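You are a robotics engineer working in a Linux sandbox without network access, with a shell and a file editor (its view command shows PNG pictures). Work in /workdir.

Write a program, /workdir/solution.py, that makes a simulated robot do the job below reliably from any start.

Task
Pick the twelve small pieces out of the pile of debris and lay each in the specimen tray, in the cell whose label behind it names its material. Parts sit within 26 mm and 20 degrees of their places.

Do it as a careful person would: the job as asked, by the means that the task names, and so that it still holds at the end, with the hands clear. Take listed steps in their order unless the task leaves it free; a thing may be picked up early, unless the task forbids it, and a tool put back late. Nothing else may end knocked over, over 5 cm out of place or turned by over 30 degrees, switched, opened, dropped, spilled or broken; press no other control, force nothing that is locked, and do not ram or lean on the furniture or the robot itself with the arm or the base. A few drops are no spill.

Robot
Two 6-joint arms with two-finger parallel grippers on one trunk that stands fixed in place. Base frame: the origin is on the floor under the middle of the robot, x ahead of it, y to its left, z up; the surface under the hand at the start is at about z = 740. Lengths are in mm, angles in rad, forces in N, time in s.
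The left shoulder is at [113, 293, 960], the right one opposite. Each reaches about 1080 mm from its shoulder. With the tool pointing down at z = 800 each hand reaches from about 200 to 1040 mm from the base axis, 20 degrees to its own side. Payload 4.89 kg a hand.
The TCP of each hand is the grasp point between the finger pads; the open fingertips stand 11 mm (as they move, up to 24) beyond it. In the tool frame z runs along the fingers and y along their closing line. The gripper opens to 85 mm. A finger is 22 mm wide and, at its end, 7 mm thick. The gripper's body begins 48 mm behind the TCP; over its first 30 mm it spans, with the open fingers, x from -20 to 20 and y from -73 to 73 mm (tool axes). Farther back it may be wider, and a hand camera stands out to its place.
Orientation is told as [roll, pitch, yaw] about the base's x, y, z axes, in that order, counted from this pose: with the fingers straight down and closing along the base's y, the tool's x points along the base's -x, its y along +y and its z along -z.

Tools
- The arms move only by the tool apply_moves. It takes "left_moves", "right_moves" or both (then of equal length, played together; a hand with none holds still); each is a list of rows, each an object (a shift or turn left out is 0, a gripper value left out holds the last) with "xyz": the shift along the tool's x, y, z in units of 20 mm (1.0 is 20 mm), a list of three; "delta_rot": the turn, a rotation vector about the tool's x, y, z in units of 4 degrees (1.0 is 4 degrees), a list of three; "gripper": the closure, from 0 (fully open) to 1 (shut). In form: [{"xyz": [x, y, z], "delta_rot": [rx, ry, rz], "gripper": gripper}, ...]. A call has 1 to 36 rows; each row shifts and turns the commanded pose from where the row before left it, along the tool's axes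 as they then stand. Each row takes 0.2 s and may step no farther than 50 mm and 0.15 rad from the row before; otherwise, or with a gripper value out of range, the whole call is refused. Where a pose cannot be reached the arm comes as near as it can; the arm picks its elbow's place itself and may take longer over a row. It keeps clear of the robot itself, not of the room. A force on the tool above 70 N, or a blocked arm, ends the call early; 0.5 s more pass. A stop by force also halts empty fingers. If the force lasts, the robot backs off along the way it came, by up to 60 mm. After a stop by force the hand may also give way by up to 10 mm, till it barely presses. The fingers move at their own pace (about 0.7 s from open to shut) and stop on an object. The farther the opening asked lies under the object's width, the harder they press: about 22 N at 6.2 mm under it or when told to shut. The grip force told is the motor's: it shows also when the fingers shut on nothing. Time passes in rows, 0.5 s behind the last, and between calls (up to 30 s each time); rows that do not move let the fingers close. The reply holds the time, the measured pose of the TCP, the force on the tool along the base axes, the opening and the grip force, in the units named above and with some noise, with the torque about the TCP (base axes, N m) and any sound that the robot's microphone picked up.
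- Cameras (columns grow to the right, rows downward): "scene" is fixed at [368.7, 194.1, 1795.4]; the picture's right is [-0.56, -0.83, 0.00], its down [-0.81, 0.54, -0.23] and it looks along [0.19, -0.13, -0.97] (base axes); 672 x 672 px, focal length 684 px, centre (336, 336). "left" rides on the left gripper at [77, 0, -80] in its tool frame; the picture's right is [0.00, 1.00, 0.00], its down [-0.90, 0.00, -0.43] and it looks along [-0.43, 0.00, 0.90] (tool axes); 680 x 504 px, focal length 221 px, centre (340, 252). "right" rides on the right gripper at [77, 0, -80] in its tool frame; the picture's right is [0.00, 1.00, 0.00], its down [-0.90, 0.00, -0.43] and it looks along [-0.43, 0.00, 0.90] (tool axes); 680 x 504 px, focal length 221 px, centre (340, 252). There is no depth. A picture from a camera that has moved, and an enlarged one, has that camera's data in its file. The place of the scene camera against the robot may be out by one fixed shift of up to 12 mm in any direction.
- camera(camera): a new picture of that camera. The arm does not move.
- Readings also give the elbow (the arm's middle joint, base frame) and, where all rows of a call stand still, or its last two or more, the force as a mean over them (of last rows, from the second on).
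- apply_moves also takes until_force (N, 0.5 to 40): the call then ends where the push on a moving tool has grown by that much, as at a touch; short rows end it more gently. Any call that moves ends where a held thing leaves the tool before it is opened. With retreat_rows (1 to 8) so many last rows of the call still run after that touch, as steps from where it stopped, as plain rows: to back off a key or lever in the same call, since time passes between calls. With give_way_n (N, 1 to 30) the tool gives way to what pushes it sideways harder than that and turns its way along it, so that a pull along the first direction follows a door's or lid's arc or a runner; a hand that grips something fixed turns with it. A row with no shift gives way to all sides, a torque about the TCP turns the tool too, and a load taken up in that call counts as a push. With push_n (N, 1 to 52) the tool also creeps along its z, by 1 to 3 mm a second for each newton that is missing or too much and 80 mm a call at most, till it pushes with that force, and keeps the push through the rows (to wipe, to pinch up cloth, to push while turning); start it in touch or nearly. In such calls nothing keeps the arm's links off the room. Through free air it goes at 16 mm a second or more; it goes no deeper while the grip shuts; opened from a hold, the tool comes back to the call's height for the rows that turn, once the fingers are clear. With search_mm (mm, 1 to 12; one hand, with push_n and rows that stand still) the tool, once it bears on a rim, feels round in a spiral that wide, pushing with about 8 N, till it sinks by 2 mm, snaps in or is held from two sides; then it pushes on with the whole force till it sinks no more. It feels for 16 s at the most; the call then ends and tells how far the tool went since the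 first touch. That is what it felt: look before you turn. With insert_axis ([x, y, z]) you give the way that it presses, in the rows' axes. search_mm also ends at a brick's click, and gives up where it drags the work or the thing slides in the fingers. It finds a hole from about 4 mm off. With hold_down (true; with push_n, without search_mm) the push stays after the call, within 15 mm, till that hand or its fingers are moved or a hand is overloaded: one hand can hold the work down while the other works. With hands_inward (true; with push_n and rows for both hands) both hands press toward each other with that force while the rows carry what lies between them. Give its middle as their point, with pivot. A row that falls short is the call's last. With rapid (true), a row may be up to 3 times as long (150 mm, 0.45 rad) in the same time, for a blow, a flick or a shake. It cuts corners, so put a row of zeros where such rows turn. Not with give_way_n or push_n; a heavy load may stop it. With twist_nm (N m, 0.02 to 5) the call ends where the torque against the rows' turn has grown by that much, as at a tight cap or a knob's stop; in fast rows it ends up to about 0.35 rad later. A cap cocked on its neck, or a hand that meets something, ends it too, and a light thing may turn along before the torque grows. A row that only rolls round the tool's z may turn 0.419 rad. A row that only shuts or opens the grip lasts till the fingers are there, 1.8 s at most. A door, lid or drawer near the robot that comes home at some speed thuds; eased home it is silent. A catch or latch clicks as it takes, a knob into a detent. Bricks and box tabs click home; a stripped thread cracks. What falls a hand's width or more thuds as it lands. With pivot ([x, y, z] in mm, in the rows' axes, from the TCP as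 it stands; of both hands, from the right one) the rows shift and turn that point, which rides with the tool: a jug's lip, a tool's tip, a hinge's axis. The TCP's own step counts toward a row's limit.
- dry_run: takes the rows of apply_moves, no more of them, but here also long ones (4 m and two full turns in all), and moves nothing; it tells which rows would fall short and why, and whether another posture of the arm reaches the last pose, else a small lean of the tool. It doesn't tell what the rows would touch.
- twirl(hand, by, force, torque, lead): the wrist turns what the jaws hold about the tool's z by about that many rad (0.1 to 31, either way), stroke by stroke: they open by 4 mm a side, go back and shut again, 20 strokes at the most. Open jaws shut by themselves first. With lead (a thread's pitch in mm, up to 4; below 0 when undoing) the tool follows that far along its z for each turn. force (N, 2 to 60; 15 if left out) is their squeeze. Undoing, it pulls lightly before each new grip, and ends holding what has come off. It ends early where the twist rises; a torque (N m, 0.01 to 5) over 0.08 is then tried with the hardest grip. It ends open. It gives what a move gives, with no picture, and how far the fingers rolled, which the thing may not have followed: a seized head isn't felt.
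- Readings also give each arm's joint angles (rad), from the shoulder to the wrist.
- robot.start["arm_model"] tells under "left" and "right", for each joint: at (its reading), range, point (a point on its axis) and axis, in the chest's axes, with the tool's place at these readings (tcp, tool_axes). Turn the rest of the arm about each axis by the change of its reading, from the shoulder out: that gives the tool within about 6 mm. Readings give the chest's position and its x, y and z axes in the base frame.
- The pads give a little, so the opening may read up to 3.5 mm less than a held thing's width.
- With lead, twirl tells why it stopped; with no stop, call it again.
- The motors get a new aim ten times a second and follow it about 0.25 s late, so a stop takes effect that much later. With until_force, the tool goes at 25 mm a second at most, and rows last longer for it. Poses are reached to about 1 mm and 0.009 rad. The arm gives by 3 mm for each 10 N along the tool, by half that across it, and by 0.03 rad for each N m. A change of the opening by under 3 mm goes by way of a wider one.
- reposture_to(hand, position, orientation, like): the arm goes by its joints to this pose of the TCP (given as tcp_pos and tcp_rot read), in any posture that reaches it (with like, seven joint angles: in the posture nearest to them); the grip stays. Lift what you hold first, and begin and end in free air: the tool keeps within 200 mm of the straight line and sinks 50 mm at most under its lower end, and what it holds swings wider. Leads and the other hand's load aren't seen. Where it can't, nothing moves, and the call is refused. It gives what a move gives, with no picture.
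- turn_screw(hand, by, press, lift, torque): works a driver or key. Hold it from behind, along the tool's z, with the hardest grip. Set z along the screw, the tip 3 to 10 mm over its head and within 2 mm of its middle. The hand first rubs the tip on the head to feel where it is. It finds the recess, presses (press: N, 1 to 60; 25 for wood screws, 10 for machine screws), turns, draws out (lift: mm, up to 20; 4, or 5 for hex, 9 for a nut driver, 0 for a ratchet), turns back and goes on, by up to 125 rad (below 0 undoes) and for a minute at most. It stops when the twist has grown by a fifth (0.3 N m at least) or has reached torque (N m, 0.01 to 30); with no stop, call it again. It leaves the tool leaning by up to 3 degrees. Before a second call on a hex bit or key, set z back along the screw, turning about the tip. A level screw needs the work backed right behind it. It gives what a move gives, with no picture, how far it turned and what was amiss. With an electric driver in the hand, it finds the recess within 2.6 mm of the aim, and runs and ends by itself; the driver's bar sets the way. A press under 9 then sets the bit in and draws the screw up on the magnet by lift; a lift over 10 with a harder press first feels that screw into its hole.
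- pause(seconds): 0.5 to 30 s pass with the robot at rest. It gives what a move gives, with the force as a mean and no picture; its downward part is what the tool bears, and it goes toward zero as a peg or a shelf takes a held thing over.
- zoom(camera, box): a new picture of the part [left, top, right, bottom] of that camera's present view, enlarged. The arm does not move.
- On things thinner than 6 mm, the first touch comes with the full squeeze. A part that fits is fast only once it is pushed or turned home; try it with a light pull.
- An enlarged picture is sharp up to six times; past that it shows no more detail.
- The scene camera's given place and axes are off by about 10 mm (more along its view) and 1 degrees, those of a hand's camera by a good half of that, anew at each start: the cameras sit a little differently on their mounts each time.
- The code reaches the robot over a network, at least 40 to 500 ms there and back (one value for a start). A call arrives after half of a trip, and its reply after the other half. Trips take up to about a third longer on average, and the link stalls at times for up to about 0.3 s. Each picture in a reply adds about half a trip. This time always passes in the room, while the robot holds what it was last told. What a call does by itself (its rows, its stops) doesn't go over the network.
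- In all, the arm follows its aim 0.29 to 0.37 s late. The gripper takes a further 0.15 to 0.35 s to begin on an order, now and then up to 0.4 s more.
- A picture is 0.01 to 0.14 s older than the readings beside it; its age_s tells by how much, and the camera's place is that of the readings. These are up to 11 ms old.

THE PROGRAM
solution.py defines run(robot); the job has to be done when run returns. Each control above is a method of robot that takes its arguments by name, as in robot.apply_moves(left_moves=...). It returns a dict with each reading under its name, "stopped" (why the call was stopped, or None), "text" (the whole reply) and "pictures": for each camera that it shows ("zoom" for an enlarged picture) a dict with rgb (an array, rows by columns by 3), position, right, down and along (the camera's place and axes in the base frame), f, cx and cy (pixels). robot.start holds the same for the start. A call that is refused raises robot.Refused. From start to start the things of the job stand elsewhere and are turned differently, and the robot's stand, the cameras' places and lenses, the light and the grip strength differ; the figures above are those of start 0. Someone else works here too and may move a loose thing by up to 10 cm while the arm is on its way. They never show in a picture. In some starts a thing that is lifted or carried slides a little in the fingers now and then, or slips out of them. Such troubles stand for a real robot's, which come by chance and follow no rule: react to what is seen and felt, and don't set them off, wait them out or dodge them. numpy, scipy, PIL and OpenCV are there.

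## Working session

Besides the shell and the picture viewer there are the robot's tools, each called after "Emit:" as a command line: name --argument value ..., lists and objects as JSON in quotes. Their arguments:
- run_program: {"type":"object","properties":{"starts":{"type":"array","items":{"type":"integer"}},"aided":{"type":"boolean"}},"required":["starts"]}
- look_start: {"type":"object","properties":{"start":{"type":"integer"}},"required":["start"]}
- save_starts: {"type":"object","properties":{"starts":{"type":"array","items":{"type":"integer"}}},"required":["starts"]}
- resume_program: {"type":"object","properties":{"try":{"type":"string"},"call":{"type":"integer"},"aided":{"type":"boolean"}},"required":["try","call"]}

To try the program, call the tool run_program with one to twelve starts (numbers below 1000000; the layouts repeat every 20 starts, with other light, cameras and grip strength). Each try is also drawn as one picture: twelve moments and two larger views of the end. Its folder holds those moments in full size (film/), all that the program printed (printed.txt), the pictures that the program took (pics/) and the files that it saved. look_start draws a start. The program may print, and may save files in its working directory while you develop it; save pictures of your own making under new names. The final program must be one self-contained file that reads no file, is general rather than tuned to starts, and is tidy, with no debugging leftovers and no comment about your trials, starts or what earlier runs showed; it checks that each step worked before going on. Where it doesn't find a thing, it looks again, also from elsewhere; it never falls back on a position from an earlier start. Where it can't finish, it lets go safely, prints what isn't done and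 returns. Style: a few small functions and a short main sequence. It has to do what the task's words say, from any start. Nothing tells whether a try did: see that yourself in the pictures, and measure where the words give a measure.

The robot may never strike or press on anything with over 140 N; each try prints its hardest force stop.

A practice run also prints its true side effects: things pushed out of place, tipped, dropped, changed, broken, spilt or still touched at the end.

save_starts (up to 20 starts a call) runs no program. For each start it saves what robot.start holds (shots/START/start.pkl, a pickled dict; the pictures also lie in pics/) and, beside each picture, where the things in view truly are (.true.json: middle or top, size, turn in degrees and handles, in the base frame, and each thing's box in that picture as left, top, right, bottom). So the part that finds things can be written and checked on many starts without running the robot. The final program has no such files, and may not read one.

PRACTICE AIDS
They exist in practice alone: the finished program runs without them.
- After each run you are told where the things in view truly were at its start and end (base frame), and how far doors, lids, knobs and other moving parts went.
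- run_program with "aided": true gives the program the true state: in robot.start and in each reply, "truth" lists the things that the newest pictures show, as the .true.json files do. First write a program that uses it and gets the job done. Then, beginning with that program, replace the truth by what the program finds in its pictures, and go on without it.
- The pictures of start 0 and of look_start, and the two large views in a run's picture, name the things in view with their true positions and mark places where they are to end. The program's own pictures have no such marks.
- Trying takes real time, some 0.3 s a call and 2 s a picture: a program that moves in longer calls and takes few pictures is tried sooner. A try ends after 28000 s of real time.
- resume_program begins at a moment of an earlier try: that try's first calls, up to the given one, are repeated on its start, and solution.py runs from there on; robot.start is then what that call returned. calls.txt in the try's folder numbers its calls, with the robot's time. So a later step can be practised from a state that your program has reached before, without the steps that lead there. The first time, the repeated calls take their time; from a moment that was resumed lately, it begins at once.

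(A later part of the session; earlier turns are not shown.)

View /workdir/dev/sc0.png

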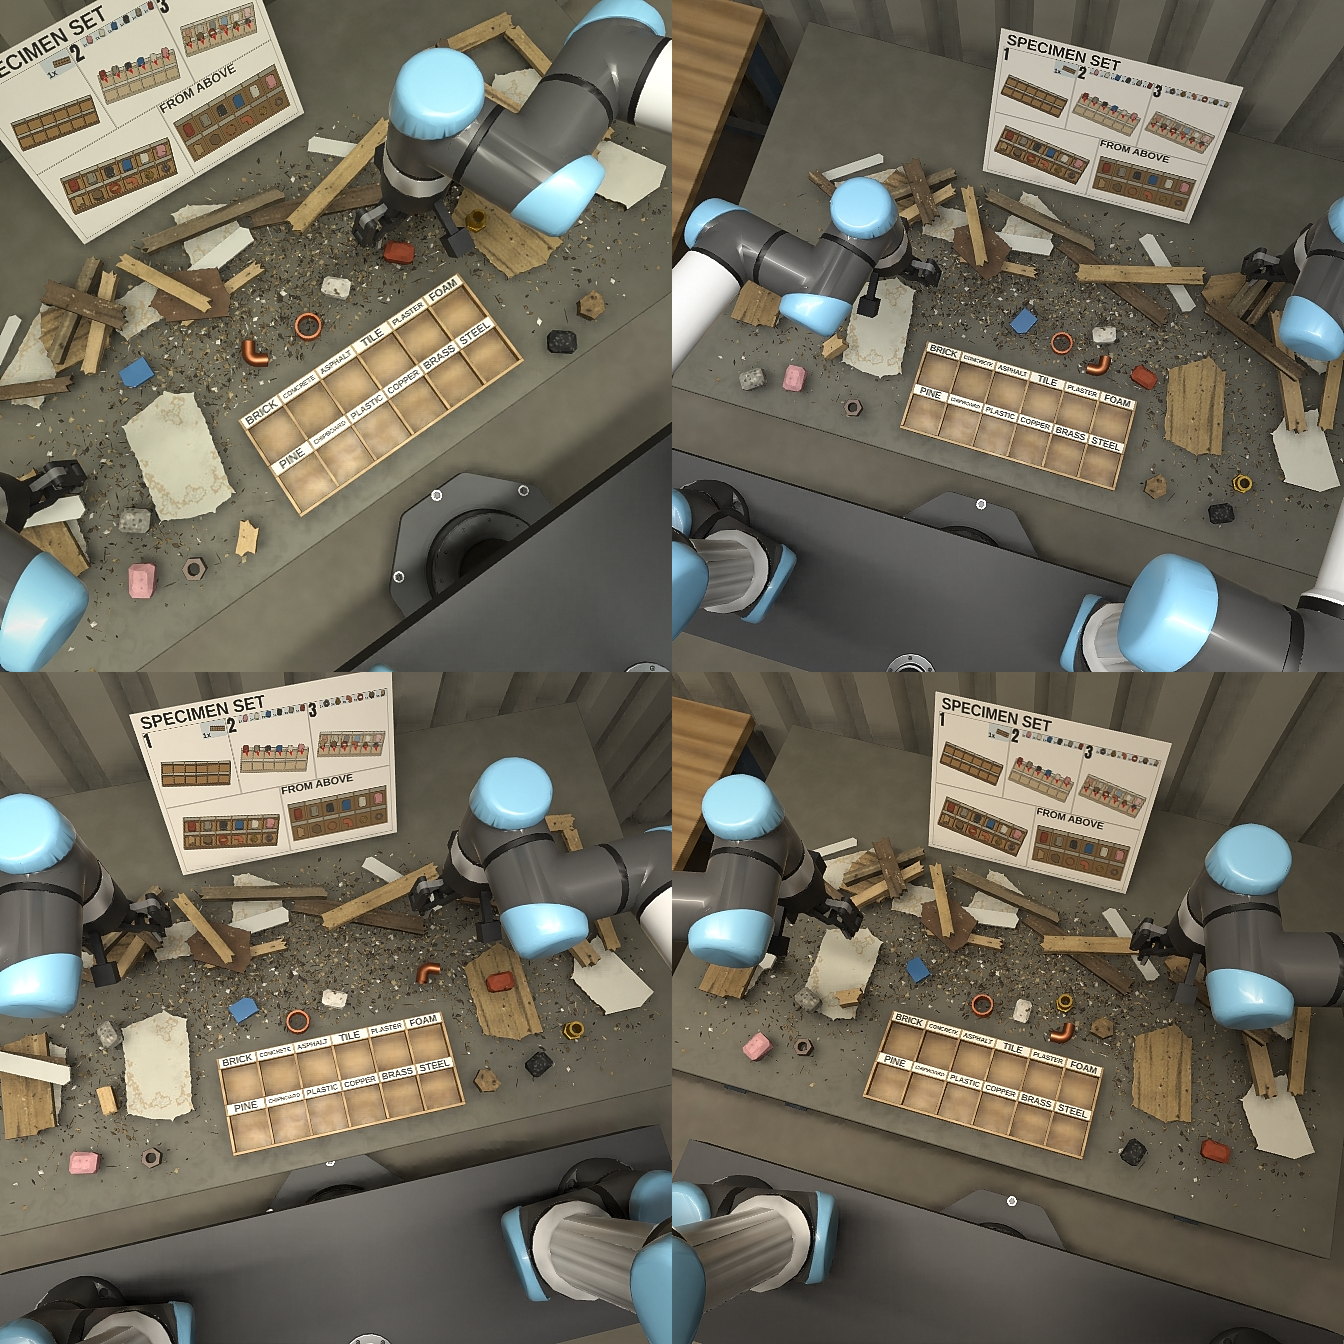

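View /workdir/dev/sc1.png

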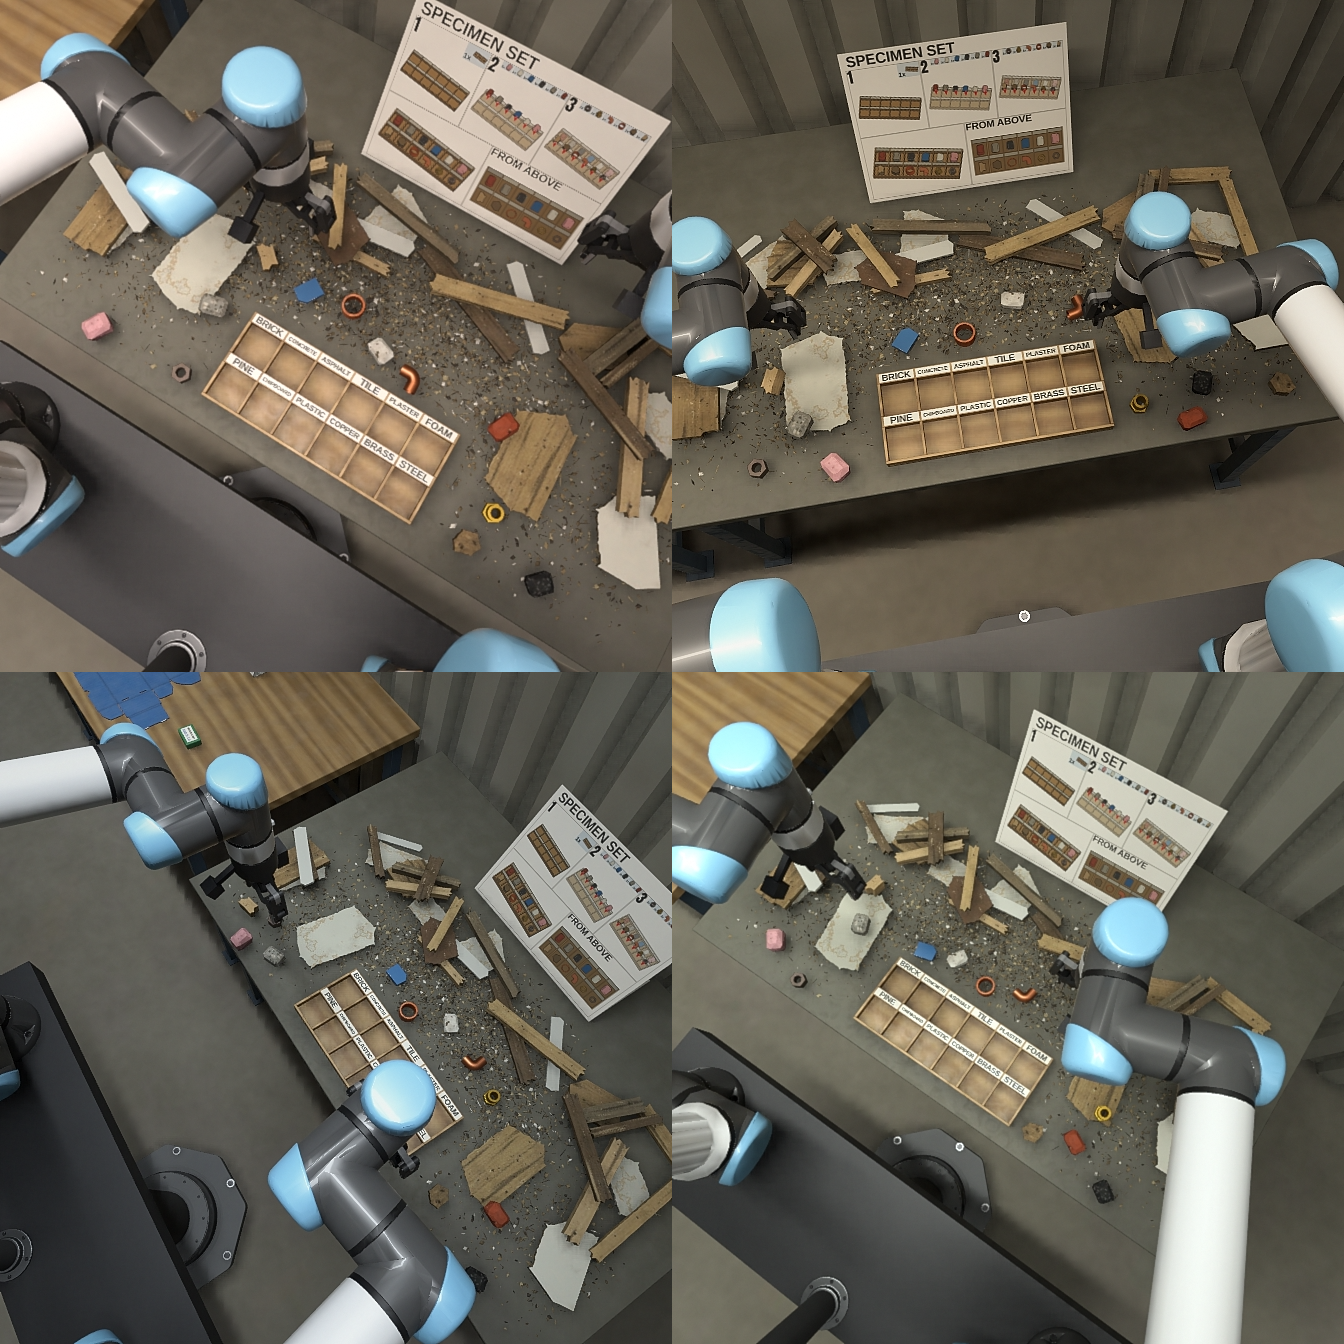

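View /workdir/dev/sc2.png

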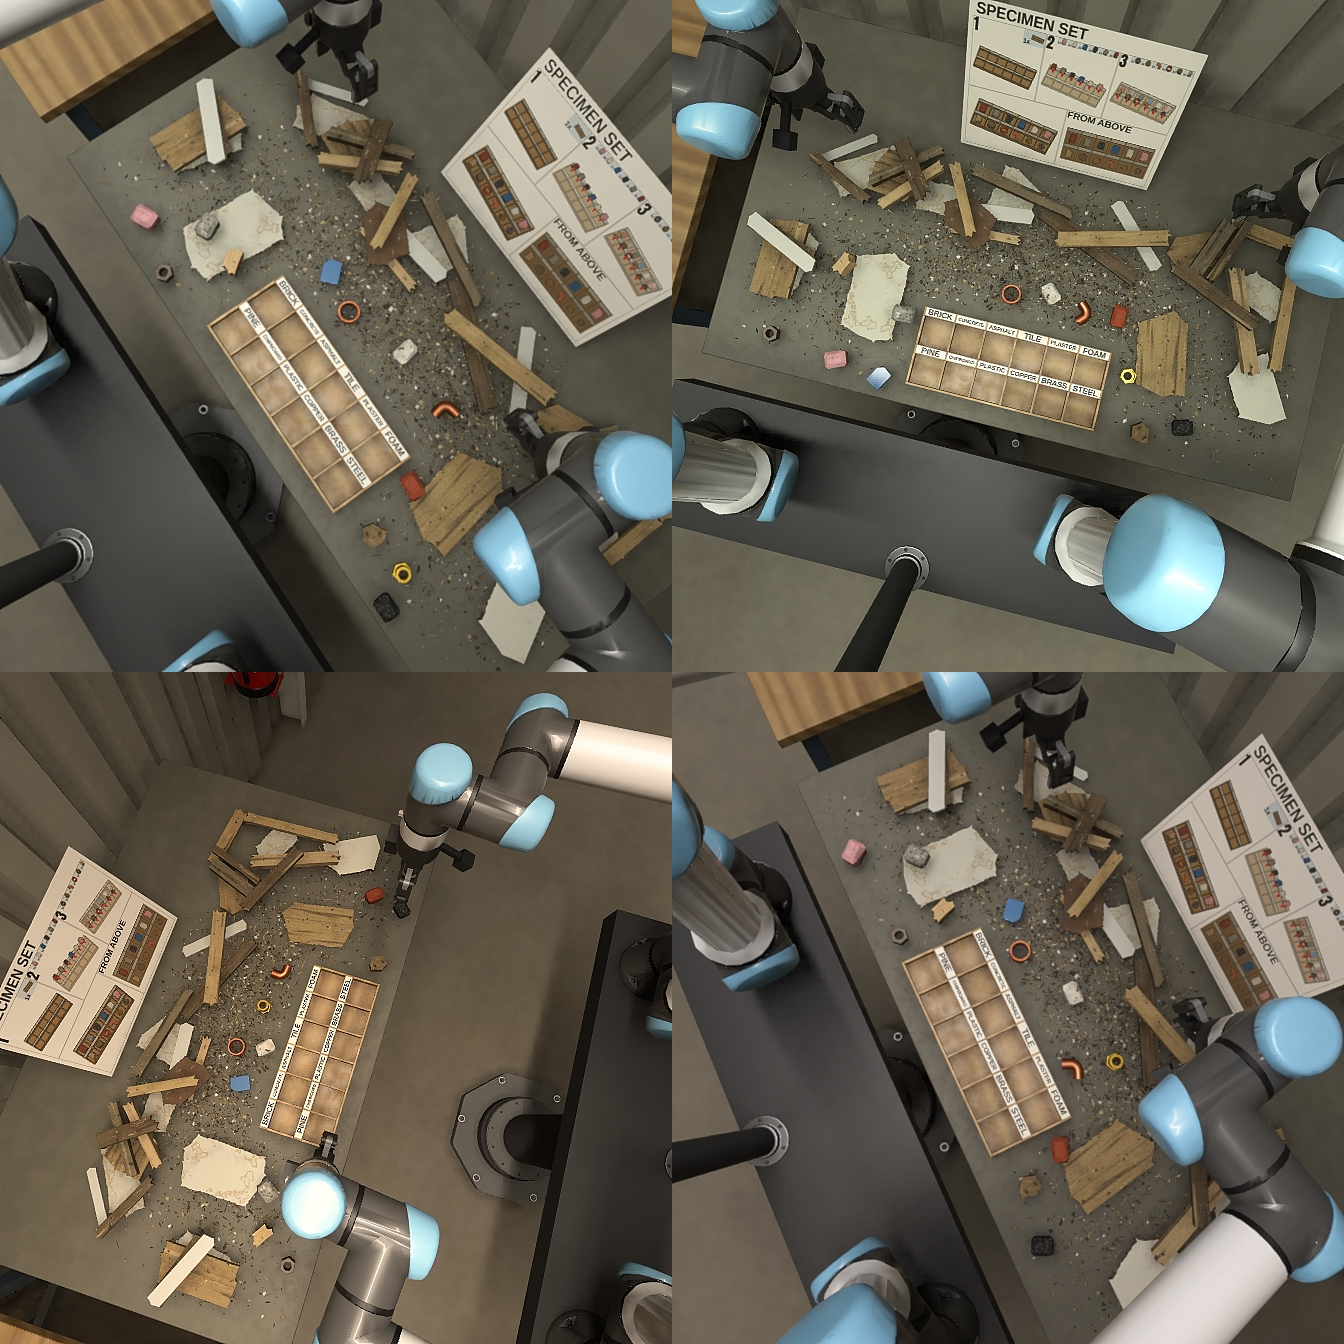

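View /workdir/dev/sc3.png

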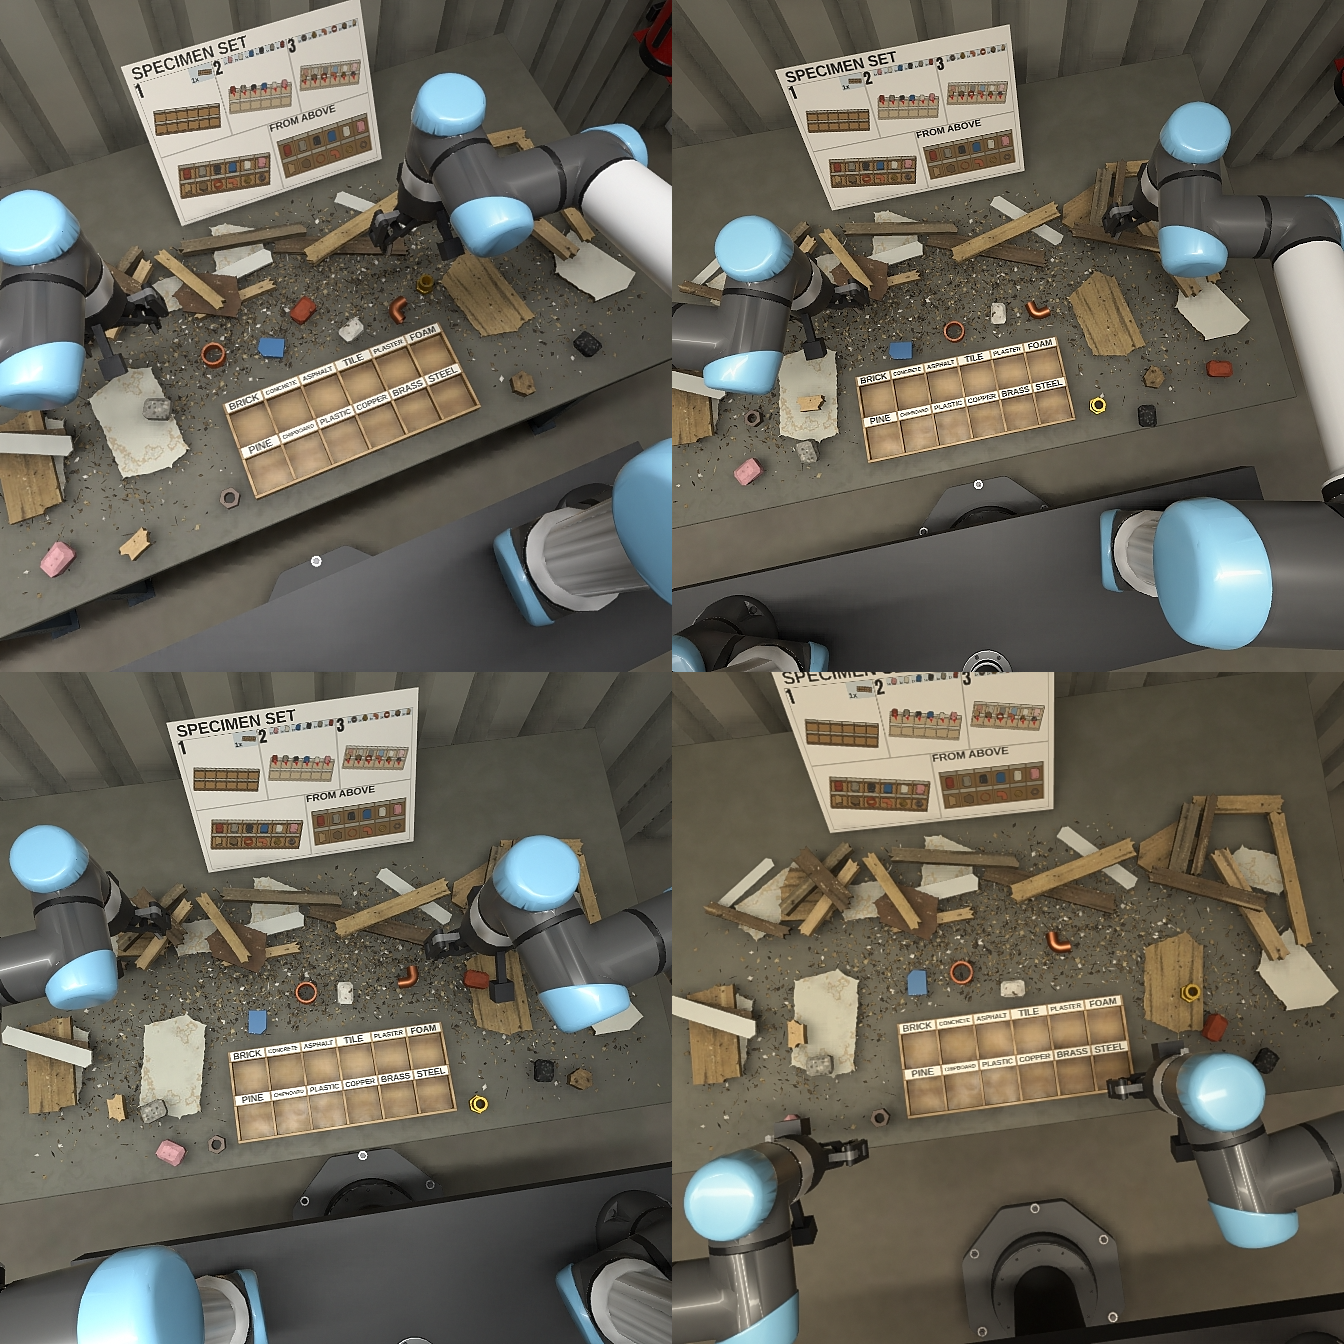

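View /workdir/dev/sc4.png

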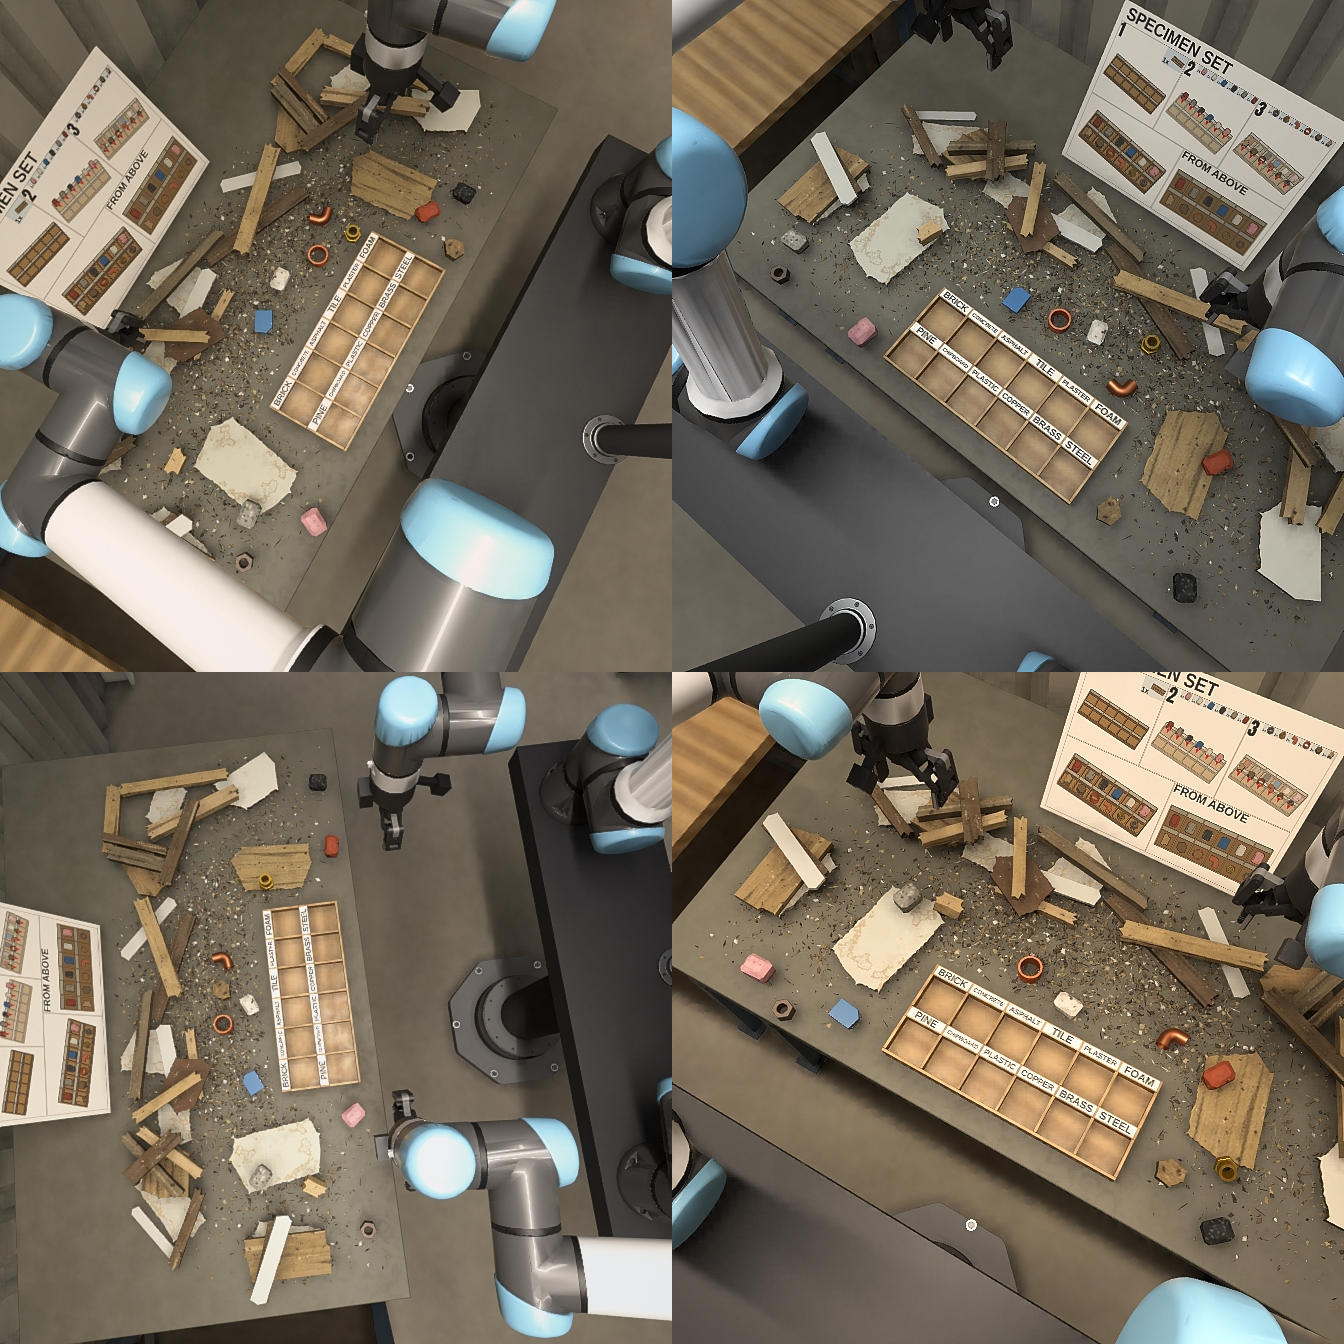

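```bash
cd /workdir; cat > dev/tr.py <<'E'
import json,glob,pickle,numpy as np,collections
T={}
for i in range(20):
    d={}
    for f in glob.glob(f'shots/{i}/pics/*.true.json'):
        for t in json.load(open(f))['things']: d[t['name']]=t
    T[i]=d
if __name__=='__main__':
  names=sorted({n for d in T.values() for n in d})
  for n in names:
    print(n, collections.Counter(tuple(d[n]['size']) for d in T.values() if n in d))
    print('   ',' '.join('%d,%d,%d/%d'%(*d[n]['centre'],d[n]['tilt']) if n in d else '-' for d in T.values()))
  for i in range(20):
    s=pickle.load(open(f'shots/{i}/start.pkl','rb'))
    p=s['pictures']
    print(i,s['left_tcp_pos'],s['right_tcp_pos'],s['left_tcp_rot'],p['scene']['position'],p['scene']['f'],p['left']['f'],p['right']['f'],s['chest position'],s['chest axes'][0])
E
python3 dev/tr.py
```

```text
asphalt lump Counter({(43.0, 34.0, 26.0): 20})
    355,-222,753/0 331,-449,753/0 306,-401,753/0 352,-189,753/0 294,-427,753/0 520,-381,753/0 618,-505,753/0 366,-333,753/0 299,-387,753/0 317,-486,753/0 668,-413,753/0 284,-390,753/0 348,-586,753/0 294,-394,753/0 364,-333,753/0 582,-444,753/0 359,-321,753/0 276,-370,753/0 622,-552,753/0 376,-363,753/0
brass fitting Counter({(35.0, 30.0, 28.0): 20})
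    587,-230,763/0 393,-474,754/0 352,-480,754/0 588,-4,754/0 353,-312,754/0 501,-260,754/0 863,-251,754/0 497,-250,763/0 356,-356,754/0 395,-349,759/20 918,-67,754/0 556,-145,754/0 564,-366,754/0 333,-303,754/0 321,-198,754/0 721,-326,763/0 516,-132,754/0 576,-104,754/0 768,-318,763/0 461,-340,760/29
brick lump Counter({(49.0, 32.0, 30.0): 20})
    615,-99,755/0 532,-254,755/0 464,-372,764/0 393,-326,755/0 483,-259,762/25 458,-346,755/0 723,-438,761/19 415,-233,755/0 457,-246,760/15 514,-302,755/0 744,-428,755/0 389,-247,760/14 598,-138,755/0 355,-558,755/0 555,-236,764/0 653,-363,759/22 404,-245,760/19 470,-306,764/0 610,-389,755/0 586,-274,764/0
chipboard corner Counter({(46.0, 37.0, 19.0): 20})
    374,-295,749/0 343,-325,749/0 297,-302,749/0 559,-85,749/0 290,-298,749/0 494,-522,749/0 650,-348,749/0 382,-150,749/0 350,-275,749/0 285,-401,749/0 684,-257,749/0 309,-283,749/0 327,-443,749/0 364,-425,749/0 338,-399,749/0 565,-254,749/0 321,-204,749/0 296,-211,749/0 893,-85,749/0 417,-270,749/0
concrete lump Counter({(46.0, 35.0, 30.0): 20})
    497,455,755/0 324,445,755/0 516,331,762/22 458,463,768/0 405,272,763/27 560,347,768/0 640,287,755/0 544,421,768/0 419,360,768/0 407,144,763/30 769,327,762/18 380,386,768/0 515,156,768/0 359,265,761/21 396,399,768/0 678,346,768/0 415,439,768/0 335,542,755/0 846,321,768/0 614,311,768/0
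copper elbow Counter({(48.0, 46.0, 31.0): 20})
    605,183,751/0 527,-172,751/0 516,-248,751/0 527,-18,751/0 477,-87,751/0 705,-188,751/0 876,-173,751/0 617,24,751/0 588,-169,751/0 503,-230,751/0 903,-159,751/0 482,-120,751/0 538,-295,751/0 542,-227,751/0 577,-112,751/0 840,-101,751/0 586,-131,751/0 478,-112,751/0 882,-156,751/0 612,-184,751/0
faced slab Counter({(152.0, 100.0, 12.0): 1})
    - - - - - - - - - - 830,-517,746/0 - - - - - - - - -
hardboard slab Counter({(130.0, 82.0, 6.0): 2})
    - 690,111,761/0 - - 641,160,761/0 - - - - - - - - - - - - - - -
insulation chunk Counter({(48.0, 37.0, 32.0): 20})
    421,489,756/0 347,370,756/0 308,402,756/0 349,524,756/0 269,425,756/0 476,292,756/0 598,369,756/0 409,562,756/0 333,447,756/0 279,259,756/0 652,298,756/0 270,451,756/0 346,370,756/0 346,382,756/0 317,377,756/0 575,414,756/0 303,394,756/0 277,315,756/0 639,220,756/0 385,461,756/0
long pine slat Counter({(165.0, 23.0, 18.0): 8, (255.0, 35.0, 12.0): 2, (158.0, 21.0, 18.0): 1, (233.0, 33.0, 18.0): 1, (169.0, 24.0, 12.0): 1})
    - - 674,245,773/0 724,395,773/0 616,120,749/0 - - 772,-50,756/5 724,295,773/0 674,195,773/0 - 674,295,773/0 722,-300,756/5 616,-507,761/0 724,345,773/0 - 723,232,770/0 674,345,773/0 - 774,295,773/0
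old slat Counter({(176.0, 22.0, 18.0): 5, (224.0, 31.0, 12.0): 4, (168.0, 35.0, 12.0): 2, (175.0, 33.0, 18.0): 2, (142.0, 36.0, 12.0): 1, (262.0, 35.0, 12.0): 1})
    596,579,770/0 742,-403,761/0 705,247,788/0 653,-278,776/0 - 696,529,770/0 - 703,-278,776/0 653,-378,776/0 603,-478,776/0 - 714,317,773/0 699,-253,746/0 742,-404,761/0 764,367,773/0 - 764,367,773/0 714,367,773/0 - 814,317,773/0
pine stub Counter({(52.0, 28.0, 24.0): 20})
    384,333,752/0 426,317,760/25 404,348,754/90 484,389,764/0 531,241,752/0 654,391,759/25 658,438,752/0 639,455,760/19 421,276,764/0 478,291,760/21 753,417,752/0 381,268,752/0 320,250,752/0 449,244,764/0 411,468,752/0 739,381,764/0 584,427,752/0 500,347,764/0 740,353,759/20 638,244,759/19
plaster chunk Counter({(44.0, 32.0, 23.0): 20})
    624,15,752/0 591,-163,752/0 499,-72,752/0 551,69,752/0 490,-17,752/0 744,-68,752/0 891,-71,752/0 603,197,752/0 588,-44,752/0 526,-149,752/0 881,26,752/0 542,9,752/0 531,-204,752/0 556,-149,752/0 566,18,752/0 771,-10,752/0 597,24,752/0 536,-17,752/0 834,-44,752/0 580,-16,752/0
plasterboard slab Counter({(200.0, 120.0, 12.0): 6, (160.0, 94.0, 12.0): 4})
    555,568,746/0 488,253,746/0 - 536,429,746/0 - 643,317,746/0 805,468,746/0 530,437,746/0 - - 884,319,746/0 - 513,197,746/0 - - 755,518,746/0 - - 805,469,746/0 -
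plastic moulding Counter({(177.0, 32.0, 6.0): 3, (167.0, 32.0, 6.0): 1})
    589,577,779/0 - - - 667,108,755/0 689,527,779/0 839,477,779/0 - - - - - - - - - - - - -
plywood slab Counter({(190.0, 110.0, 9.0): 8, (125.0, 100.0, 12.0): 4, (176.0, 84.0, 12.0): 1})
    559,581,758/0 - - 510,-208,745/0 - 660,-308,745/0 - 560,-208,744/0 - - 860,-308,745/0 692,327,758/0 510,-458,745/0 510,-358,745/0 742,377,758/0 746,-302,744/0 - 692,377,758/0 754,-356,744/0 792,327,758/0
rusty nut Counter({(30.0, 35.0, 18.0): 20})
    392,420,749/0 327,250,749/0 292,291,749/0 373,444,749/0 278,255,749/0 499,429,749/0 692,373,749/0 365,461,749/0 304,336,749/0 297,410,749/0 678,461,749/0 283,257,749/0 334,93,749/0 446,364,749/0 319,294,749/0 572,254,749/0 379,521,749/0 268,518,749/0 639,454,749/0 346,383,749/0
specimen tray Counter({(407.0, 169.0, 24.0): 4})
    - - - - - - 700,-50,752/0 - - - 749,0,752/0 - - - - 650,0,752/0 - - 700,-50,752/0 -
tile shard Counter({(46.0, 34.0, 18.0): 20})
    682,344,749/0 570,-9,749/0 515,90,749/0 577,288,749/0 514,146,749/0 697,143,749/0 858,91,749/0 578,265,749/0 563,159,749/0 265,161,749/0 910,124,749/0 507,207,749/0 552,-59,749/0 520,58,749/0 534,192,749/0 805,160,749/0 580,115,749/0 499,136,749/0 845,125,749/0 389,289,749/0
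waste pipe ring Counter({(40.0, 40.0, 24.0): 20})
    595,86,752/0 551,-90,752/0 470,1,752/0 540,145,752/0 532,64,752/0 688,33,752/0 825,3,752/0 586,108,752/0 545,75,752/0 503,-67,752/0 946,45,752/0 484,127,752/0 576,39,752/0 536,-55,752/0 577,92,752/0 811,77,752/0 553,-55,752/0 512,50,752/0 895,-8,752/0 603,68,752/0
0 [542.6, 477.0, 990.5] [591.2, -67.2, 983.2] [0.0, 0.0, 0.0] [ 368.7  194.1 1795.4] 684.2 221.4 221.4 [-0.0, -0.1, 960.2] [1.0, 0.0, 0.0]
1 [528.2, 187.9, 1033.3] [658.9, -380.5, 1077.8] [0.0, 0.0, 0.0] [ 241.3  -75.4 2218.4] 784.5 221.4 221.4 [0.1, 0.0, 959.9] [1.0, 0.0004, 0.0]
2 [567.8, 205.9, 1051.3] [537.9, -257.5, 1010.6] [0.0, 0.0, 0.0] [ 230.7    2.9 1836.8] 625.8 221.4 221.4 [-0.1, 0.1, 960.1] [1.0, 0.0, 0.0]
3 [519.2, 379.0, 1025.4] [589.5, -143.4, 1042.9] [0.0, 0.0, 0.0] [ 215.4    4.4 1858.5] 609.8 221.4 221.4 [-0.0, 0.1, 960.0] [1.0, 0.0, 0.0]
4 [530.9, 179.7, 1029.4] [666.8, -239.8, 1071.9] [0.0, 0.0, 0.0] [ 259.4  -74.  1846.5] 643.6 221.4 221.4 [0.0, -0.0, 960.0] [1.0, 0.0, 0.0]
5 [627.4, 335.1, 1017.5] [564.2, -216.8, 1020.7] [0.0, 0.0, 0.0] [ 113.5   38.6 2136.5] 799.0 221.4 221.4 [-0.2, 0.0, 959.9] [1.0, 0.0, 0.0]
6 [637.5, 255.3, 1043.0] [576.1, -204.0, 1052.2] [0.0, 0.0, 0.0] [ 459.9 -267.  1873.8] 523.5 221.4 221.4 [-0.1, -0.0, 959.9] [1.0, 0.0, 0.0]
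7 [533.1, 361.2, 1063.7] [604.6, -95.4, 1042.3] [0.0, 0.0, 0.0] [ 364.   -99.1 1829.2] 499.2 221.4 221.4 [-0.1, 0.1, 959.9] [1.0, 0.0, 0.0]
8 [706.6, 339.1, 1032.4] [601.3, -271.9, 1019.4] [0.0, 0.0, 0.0] [ 399.4  -80.2 1841.5] 596.2 221.4 221.4 [-0.0, -0.0, 959.9] [1.0, 0.0, 0.0]
9 [664.2, 283.4, 1052.2] [672.8, -438.4, 1057.7] [0.0, 0.0, 0.0] [ 349.1  -80.2 1860.4] 525.3 221.4 221.4 [-0.1, 0.2, 960.0] [1.0, 0.0, 0.0]
10 [676.1, 229.7, 1019.7] [679.7, -333.8, 1066.7] [0.0, 0.0, 0.0] [ 676.   122.9 1895.5] 483.9 221.4 221.4 [-0.0, 0.1, 960.2] [1.0, 0.0004, 0.0]
11 [608.0, 334.2, 1036.3] [606.0, -168.0, 1049.5] [0.0, 0.0, 0.0] [ 337.2  -86.7 1850.8] 572.0 221.4 221.4 [0.1, -0.1, 959.9] [1.0, 0.0, 0.0]
12 [543.2, 138.1, 1018.6] [550.7, -303.6, 988.1] [0.0, 0.0, 0.002] [ 153.1    6.3 1835.7] 643.0 221.4 221.4 [0.1, 0.1, 959.8] [1.0, 0.0004, 0.0]
13 [547.3, 121.5, 1016.7] [587.6, -402.4, 1007.9] [0.0, 0.0, 0.0] [ 257.4 -103.1 1931.1] 590.4 221.4 221.4 [0.0, 0.1, 960.1] [1.0, 0.0, 0.0]
14 [655.8, 350.4, 991.5] [539.9, -150.3, 1059.8] [0.0, 0.0, 0.0] [ 333.8   94.7 1887.7] 607.2 221.4 221.4 [-0.0, -0.1, 960.0] [1.0, 0.0, 0.0]
15 [551.7, 286.2, 996.4] [586.6, -188.2, 979.0] [0.0, 0.0, 0.0] [ 639.2   18.9 1863.9] 612.1 221.4 221.4 [0.1, -0.1, 960.0] [1.0, 0.0, 0.0]
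16 [680.6, 303.6, 996.5] [517.0, -216.7, 1064.1] [0.0, 0.0, 0.0] [ 338.7  215.5 1822.3] 550.4 221.4 221.4 [0.1, 0.0, 960.0] [1.0, 0.0, 0.0]
17 [682.3, 368.9, 1055.9] [524.1, -198.1, 1085.4] [0.0, 0.001, 0.0] [ 163.9 -131.2 1804.6] 617.0 221.4 221.4 [-0.0, 0.1, 960.1] [1.0, 0.0, 0.0]
18 [569.8, 247.1, 1015.1] [520.3, -304.0, 997.5] [0.0, 0.0, 0.002] [ 673.4  148.4 1888.3] 510.5 221.4 221.4 [-0.1, -0.2, 960.1] [1.0, 0.0004, 0.0]
19 [661.3, 296.0, 1010.1] [672.8, -228.8, 1045.3] [0.0, 0.0, 0.0] [ 208.7 -112.6 1765.5] 660.3 221.4 221.4 [0.0, -0.2, 960.1] [1.0, 0.0, 0.0]
```

```bash
cd /workdir; cat > dev/mot.py <<'E'
import numpy as np, cv2, pickle, time
from scipy.spatial.transform import Rotation as Rot
R0=np.diag([-1.,1,-1])
def rpy(r): return Rot.from_euler('xyz',r).as_matrix()@R0
class H:
    def __init__(s,robot): s.r=robot; s.st=robot.start
    def pose(s,h): return np.array(s.st[h+'_tcp_pos'],float), rpy(s.st[h+'_tcp_rot'])
    def go(s,h,p,R,grip=None,step=40,**kw):
        p0,Ra=s.pose(h); p=np.array(p,float)
        w=Rot.from_matrix(Ra.T@R).as_rotvec()
        n=int(max(1,np.ceil(np.linalg.norm(p-p0)/step),np.ceil(np.linalg.norm(w)/0.14)))
        rows=[]
        for i in range(n):
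            Ri=Ra@Rot.from_rotvec(w*i/n).as_matrix()
            row={'xyz':(Ri.T@(p-p0)/n/20).tolist(),'delta_rot':(np.degrees(w)/n/4).tolist()}
            if grip is not None: row['gripper']=grip
            rows.append(row)
        t=time.time()
        s.st=s.r.apply_moves(**{h+'_moves':rows},**kw)
        q,Rq=s.pose(h)
        print('go',h,p.round(1),n,'err',(q-p).round(1),np.degrees(Rot.from_matrix(Rq@R.T).as_rotvec()).round(2),s.st['stopped'],list(s.st['pictures']),'t',s.st['t'],'wall %.1f'%(time.time()-t))
        return s.st
def proj(c,P):
    d=np.asarray(P,float)-c['position']
    z=d@c['along']
    return np.stack([c['cx']+c['f']*(d@c['right'])/z,c['cy']+c['f']*(d@c['down'])/z],-1)
E
cat dev/mot.py > solution.py; cat >> solution.py <<'E'
def run(robot):
    h=H(robot)
    T={t['name']:t for t in robot.start['truth']} if isinstance(robot.start['truth'],list) else robot.start['truth']
    print(T)
    t=time.time()
    r=robot.zoom(camera='scene',box=[160,50,320,210]); print(r['text'], {k:(v if k!='rgb' else v.shape) for k,v in r['pictures']['zoom'].items()},time.time()-t)
    r=robot.zoom(camera='scene',box=[0,0,320,260])
    h.go('left',[550,600,1050],rpy([0,0,0]))
    r=h.go('right',[700,-20,1000],rpy([0,-0.6,0])); print(r['text'])
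    r=robot.camera(camera='right')
    r=robot.zoom(camera='right',box=[200,50,480,300]); print(r['text'], {k:(v if k!='rgb' else v.shape) for k,v in r['pictures']['zoom'].items()})
    h.go('right',[600,-100,1000],rpy([0,0,0]))
    for n,t in T.items():
        if t['size'][0]>60: continue
        c=np.array(t['centre'])
        hand='right' if c[1]<200 else 'left'
        if hand=='left': continue
        h.go(hand,c+[60,0,110],rpy([0,0,0]))
        cam=robot.camera(camera=hand)['pictures'][hand]
        u=proj(cam,c)
        r=robot.zoom(camera=hand,box=[int(u[0]-60),int(u[1]-60),int(u[0]+60),int(u[1]+60)])
        print(n,{k:(v if k!='rgb' else v.shape) for k,v in r['pictures']['zoom'].items()})
E
```

```text
(no output)
```

Emit:
run_program --starts '[0]' --aided true

```text
start 0: the program ran to its end; ended at 35 s after 28 calls; force stops 0; side effects: none; picture: runs/002_start0/film.png
truly, at the start (base frame, mm): brick lump middle [615.0, -99.0, 755.0], turned -135.0 degrees; concrete lump middle [497.0, 455.0, 755.0], turned -127.0 degrees; asphalt lump middle [355.0, -222.0, 753.0], turned -127.0 degrees; tile shard middle [682.0, 344.0, 749.0], turned 90.0 degrees; plaster chunk middle [624.0, 15.0, 752.0], turned 44.0 degrees; insulation chunk middle [421.0, 489.0, 756.0], turned 147.0 degrees; pine stub middle [384.0, 333.0, 752.0], turned -42.0 degrees; chipboard corner middle [374.0, -295.0, 749.0], turned 94.0 degrees; waste pipe ring middle [595.0, 86.0, 752.0], turned -67.0 degrees; copper elbow middle [605.0, 183.0, 751.0], turned 148.0 degrees; brass fitting middle [587.0, -230.0, 763.0], turned 118.0 degrees; rusty nut middle [392.0, 420.0, 749.0], turned -92.0 degrees; plastic moulding middle [589.0, 577.0, 779.0],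 turned -115.0 degrees; old slat middle [596.0, 579.0, 770.0], turned -109.0 degrees; plywood slab middle [559.0, 581.0, 758.0], turned -1.0 degrees; plasterboard slab middle [555.0, 568.0, 746.0], turned -13.0 degrees
truly, at the end (base frame, mm): brick lump middle [615.0, -99.0, 755.0], turned -135.0 degrees; concrete lump middle [497.0, 455.0, 755.0], turned -127.0 degrees; asphalt lump middle [355.0, -222.0, 753.0], turned -127.0 degrees; tile shard middle [682.0, 344.0, 749.0], turned 90.0 degrees; plaster chunk middle [624.0, 15.0, 752.0], turned 44.0 degrees; insulation chunk middle [421.0, 489.0, 756.0], turned 147.0 degrees; pine stub middle [384.0, 333.0, 752.0], turned -42.0 degrees; chipboard corner middle [374.0, -295.0, 749.0], turned 94.0 degrees; waste pipe ring middle [595.0, 86.0, 752.0], turned -67.0 degrees; copper elbow middle [605.0, 183.0, 751.0], turned 148.0 degrees; brass fitting middle [587.0, -230.0, 763.0], turned 118.0 degrees; rusty nut middle [392.0, 420.0, 749.0], turned -92.0 degrees; old slat middle [703.0, -328.0, 776.0], turned -113.0 degrees; plywood slab middle [560.0, -258.0, 744.0], turned -170.0 degrees; old slat middle [792.0, -304.0, 761.0], turned -22.0 degrees; plywood slab middle [790.0, -279.0, 746.0], turned -65.0 degrees
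0.29 -0.29] None [] t 10.1 wall 1.3
brick lump {'position': array([599.3, -98.7, 945.3]), 'right': array([ 0.0062,  1.    , -0.0027]), 'down': array([ 0.9037, -0.0045,  0.4282]), 'along': array([ 0.4282, -0.0051, -0.9037]), 'f': 929.7, 'cx': 340.0, 'cy': 604.8, 'age_s': 0.02, 'rgb': (504, 680, 3)}
go right [ 415. -222.  863.] 8 err [ 0.8  0.  -2.6] [ 0.23 -0.29  0.12] None [] t 13.8 wall 1.9
asphalt lump {'position': array([ 339.1, -222.5,  939.9]), 'right': array([-0.0022,  1.    ,  0.0014]), 'down': array([0.9016, 0.0014, 0.4327]), 'along': array([ 0.4327,  0.0022, -0.9016]), 'f': 929.7, 'cx': 340.0, 'cy': 604.8, 'age_s': 0.027, 'rgb': (504, 680, 3)}
go right [684.  15. 862.] 9 err [-0.4  1.1  0.5] [-0.4   0.34  0.17] None [] t 17.7 wall 2.4
plaster chunk {'position': array([607.5,  15.8, 942.2]), 'right': array([-0.0022,  1.    , -0.005 ]), 'down': array([0.9036, 0.0041, 0.4284]), 'along': array([ 0.4284, -0.0036, -0.9036]), 'f': 929.7, 'cx': 344.2, 'cy': 596.4, 'age_s': 0.02, 'rgb': (504, 680, 3)}
go right [ 434. -295.  859.] 10 err [-3.2  2.1 -2.5] [ 0.29 -0.4  -0.29] None [] t 21.8 wall 2.1
chipboard corner {'position': array([ 354.2, -292.5,  935.9]), 'right': array([0.0054, 1.    , 0.0017]), 'down': array([ 0.9008, -0.0056,  0.4342]), 'along': array([ 4.342e-01, -8.000e-04, -9.008e-01]), 'f': 929.7, 'cx': 356.8, 'cy': 583.8, 'age_s': 0.026, 'rgb': (504, 680, 3)}
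go right [655.  86. 862.] 12 err [-0.1 -2.4  2.3] [-0.23  0.4   0.12] None [] t 26.3 wall 2.3
waste pipe ring {'position': array([578.4,  83.6, 944.3]), 'right': array([-6.e-04,  1.e+00, -2.e-04]), 'down': array([9.046e-01, 6.000e-04, 4.264e-01]), 'along': array([ 4.264e-01,  1.000e-04, -9.046e-01]), 'f': 929.7, 'cx': 327.4, 'cy': 600.6, 'age_s': 0.042, 'rgb': (504, 680, 3)}
go right [665. 183. 861.] 3 err [-0.9 -0.6 -0.3] [ 0.17  0.11 -0.  ] None [] t 29.1 wall 1.1
copper elbow {'position': array([587.5, 181.9, 940.4]), 'right': array([-1.0e-04,  1.0e+00,  5.9e-03]), 'down': array([ 0.9029, -0.0025,  0.4298]), 'along': array([ 0.4298,  0.0053, -0.9029]), 'f': 929.7, 'cx': 344.2, 'cy': 596.4, 'age_s': 0.027, 'rgb': (504, 680, 3)}
go right [ 647. -230.  873.] 11 err [ 0.2  1.3 -3.4] [ 0.11 -0.29  0.11] None [] t 33.5 wall 2.2
brass fitting {'position': array([ 570.3, -228.2,  949.1]), 'right': array([-7.0e-04,  1.0e+00, -1.3e-03]), 'down': array([0.9007, 0.0012, 0.4345]), 'along': array([ 0.4345, -0.001 , -0.9007]), 'f': 929.7, 'cx': 348.4, 'cy': 604.8, 'age_s': 0.018, 'rgb': (504, 680, 3)}
```

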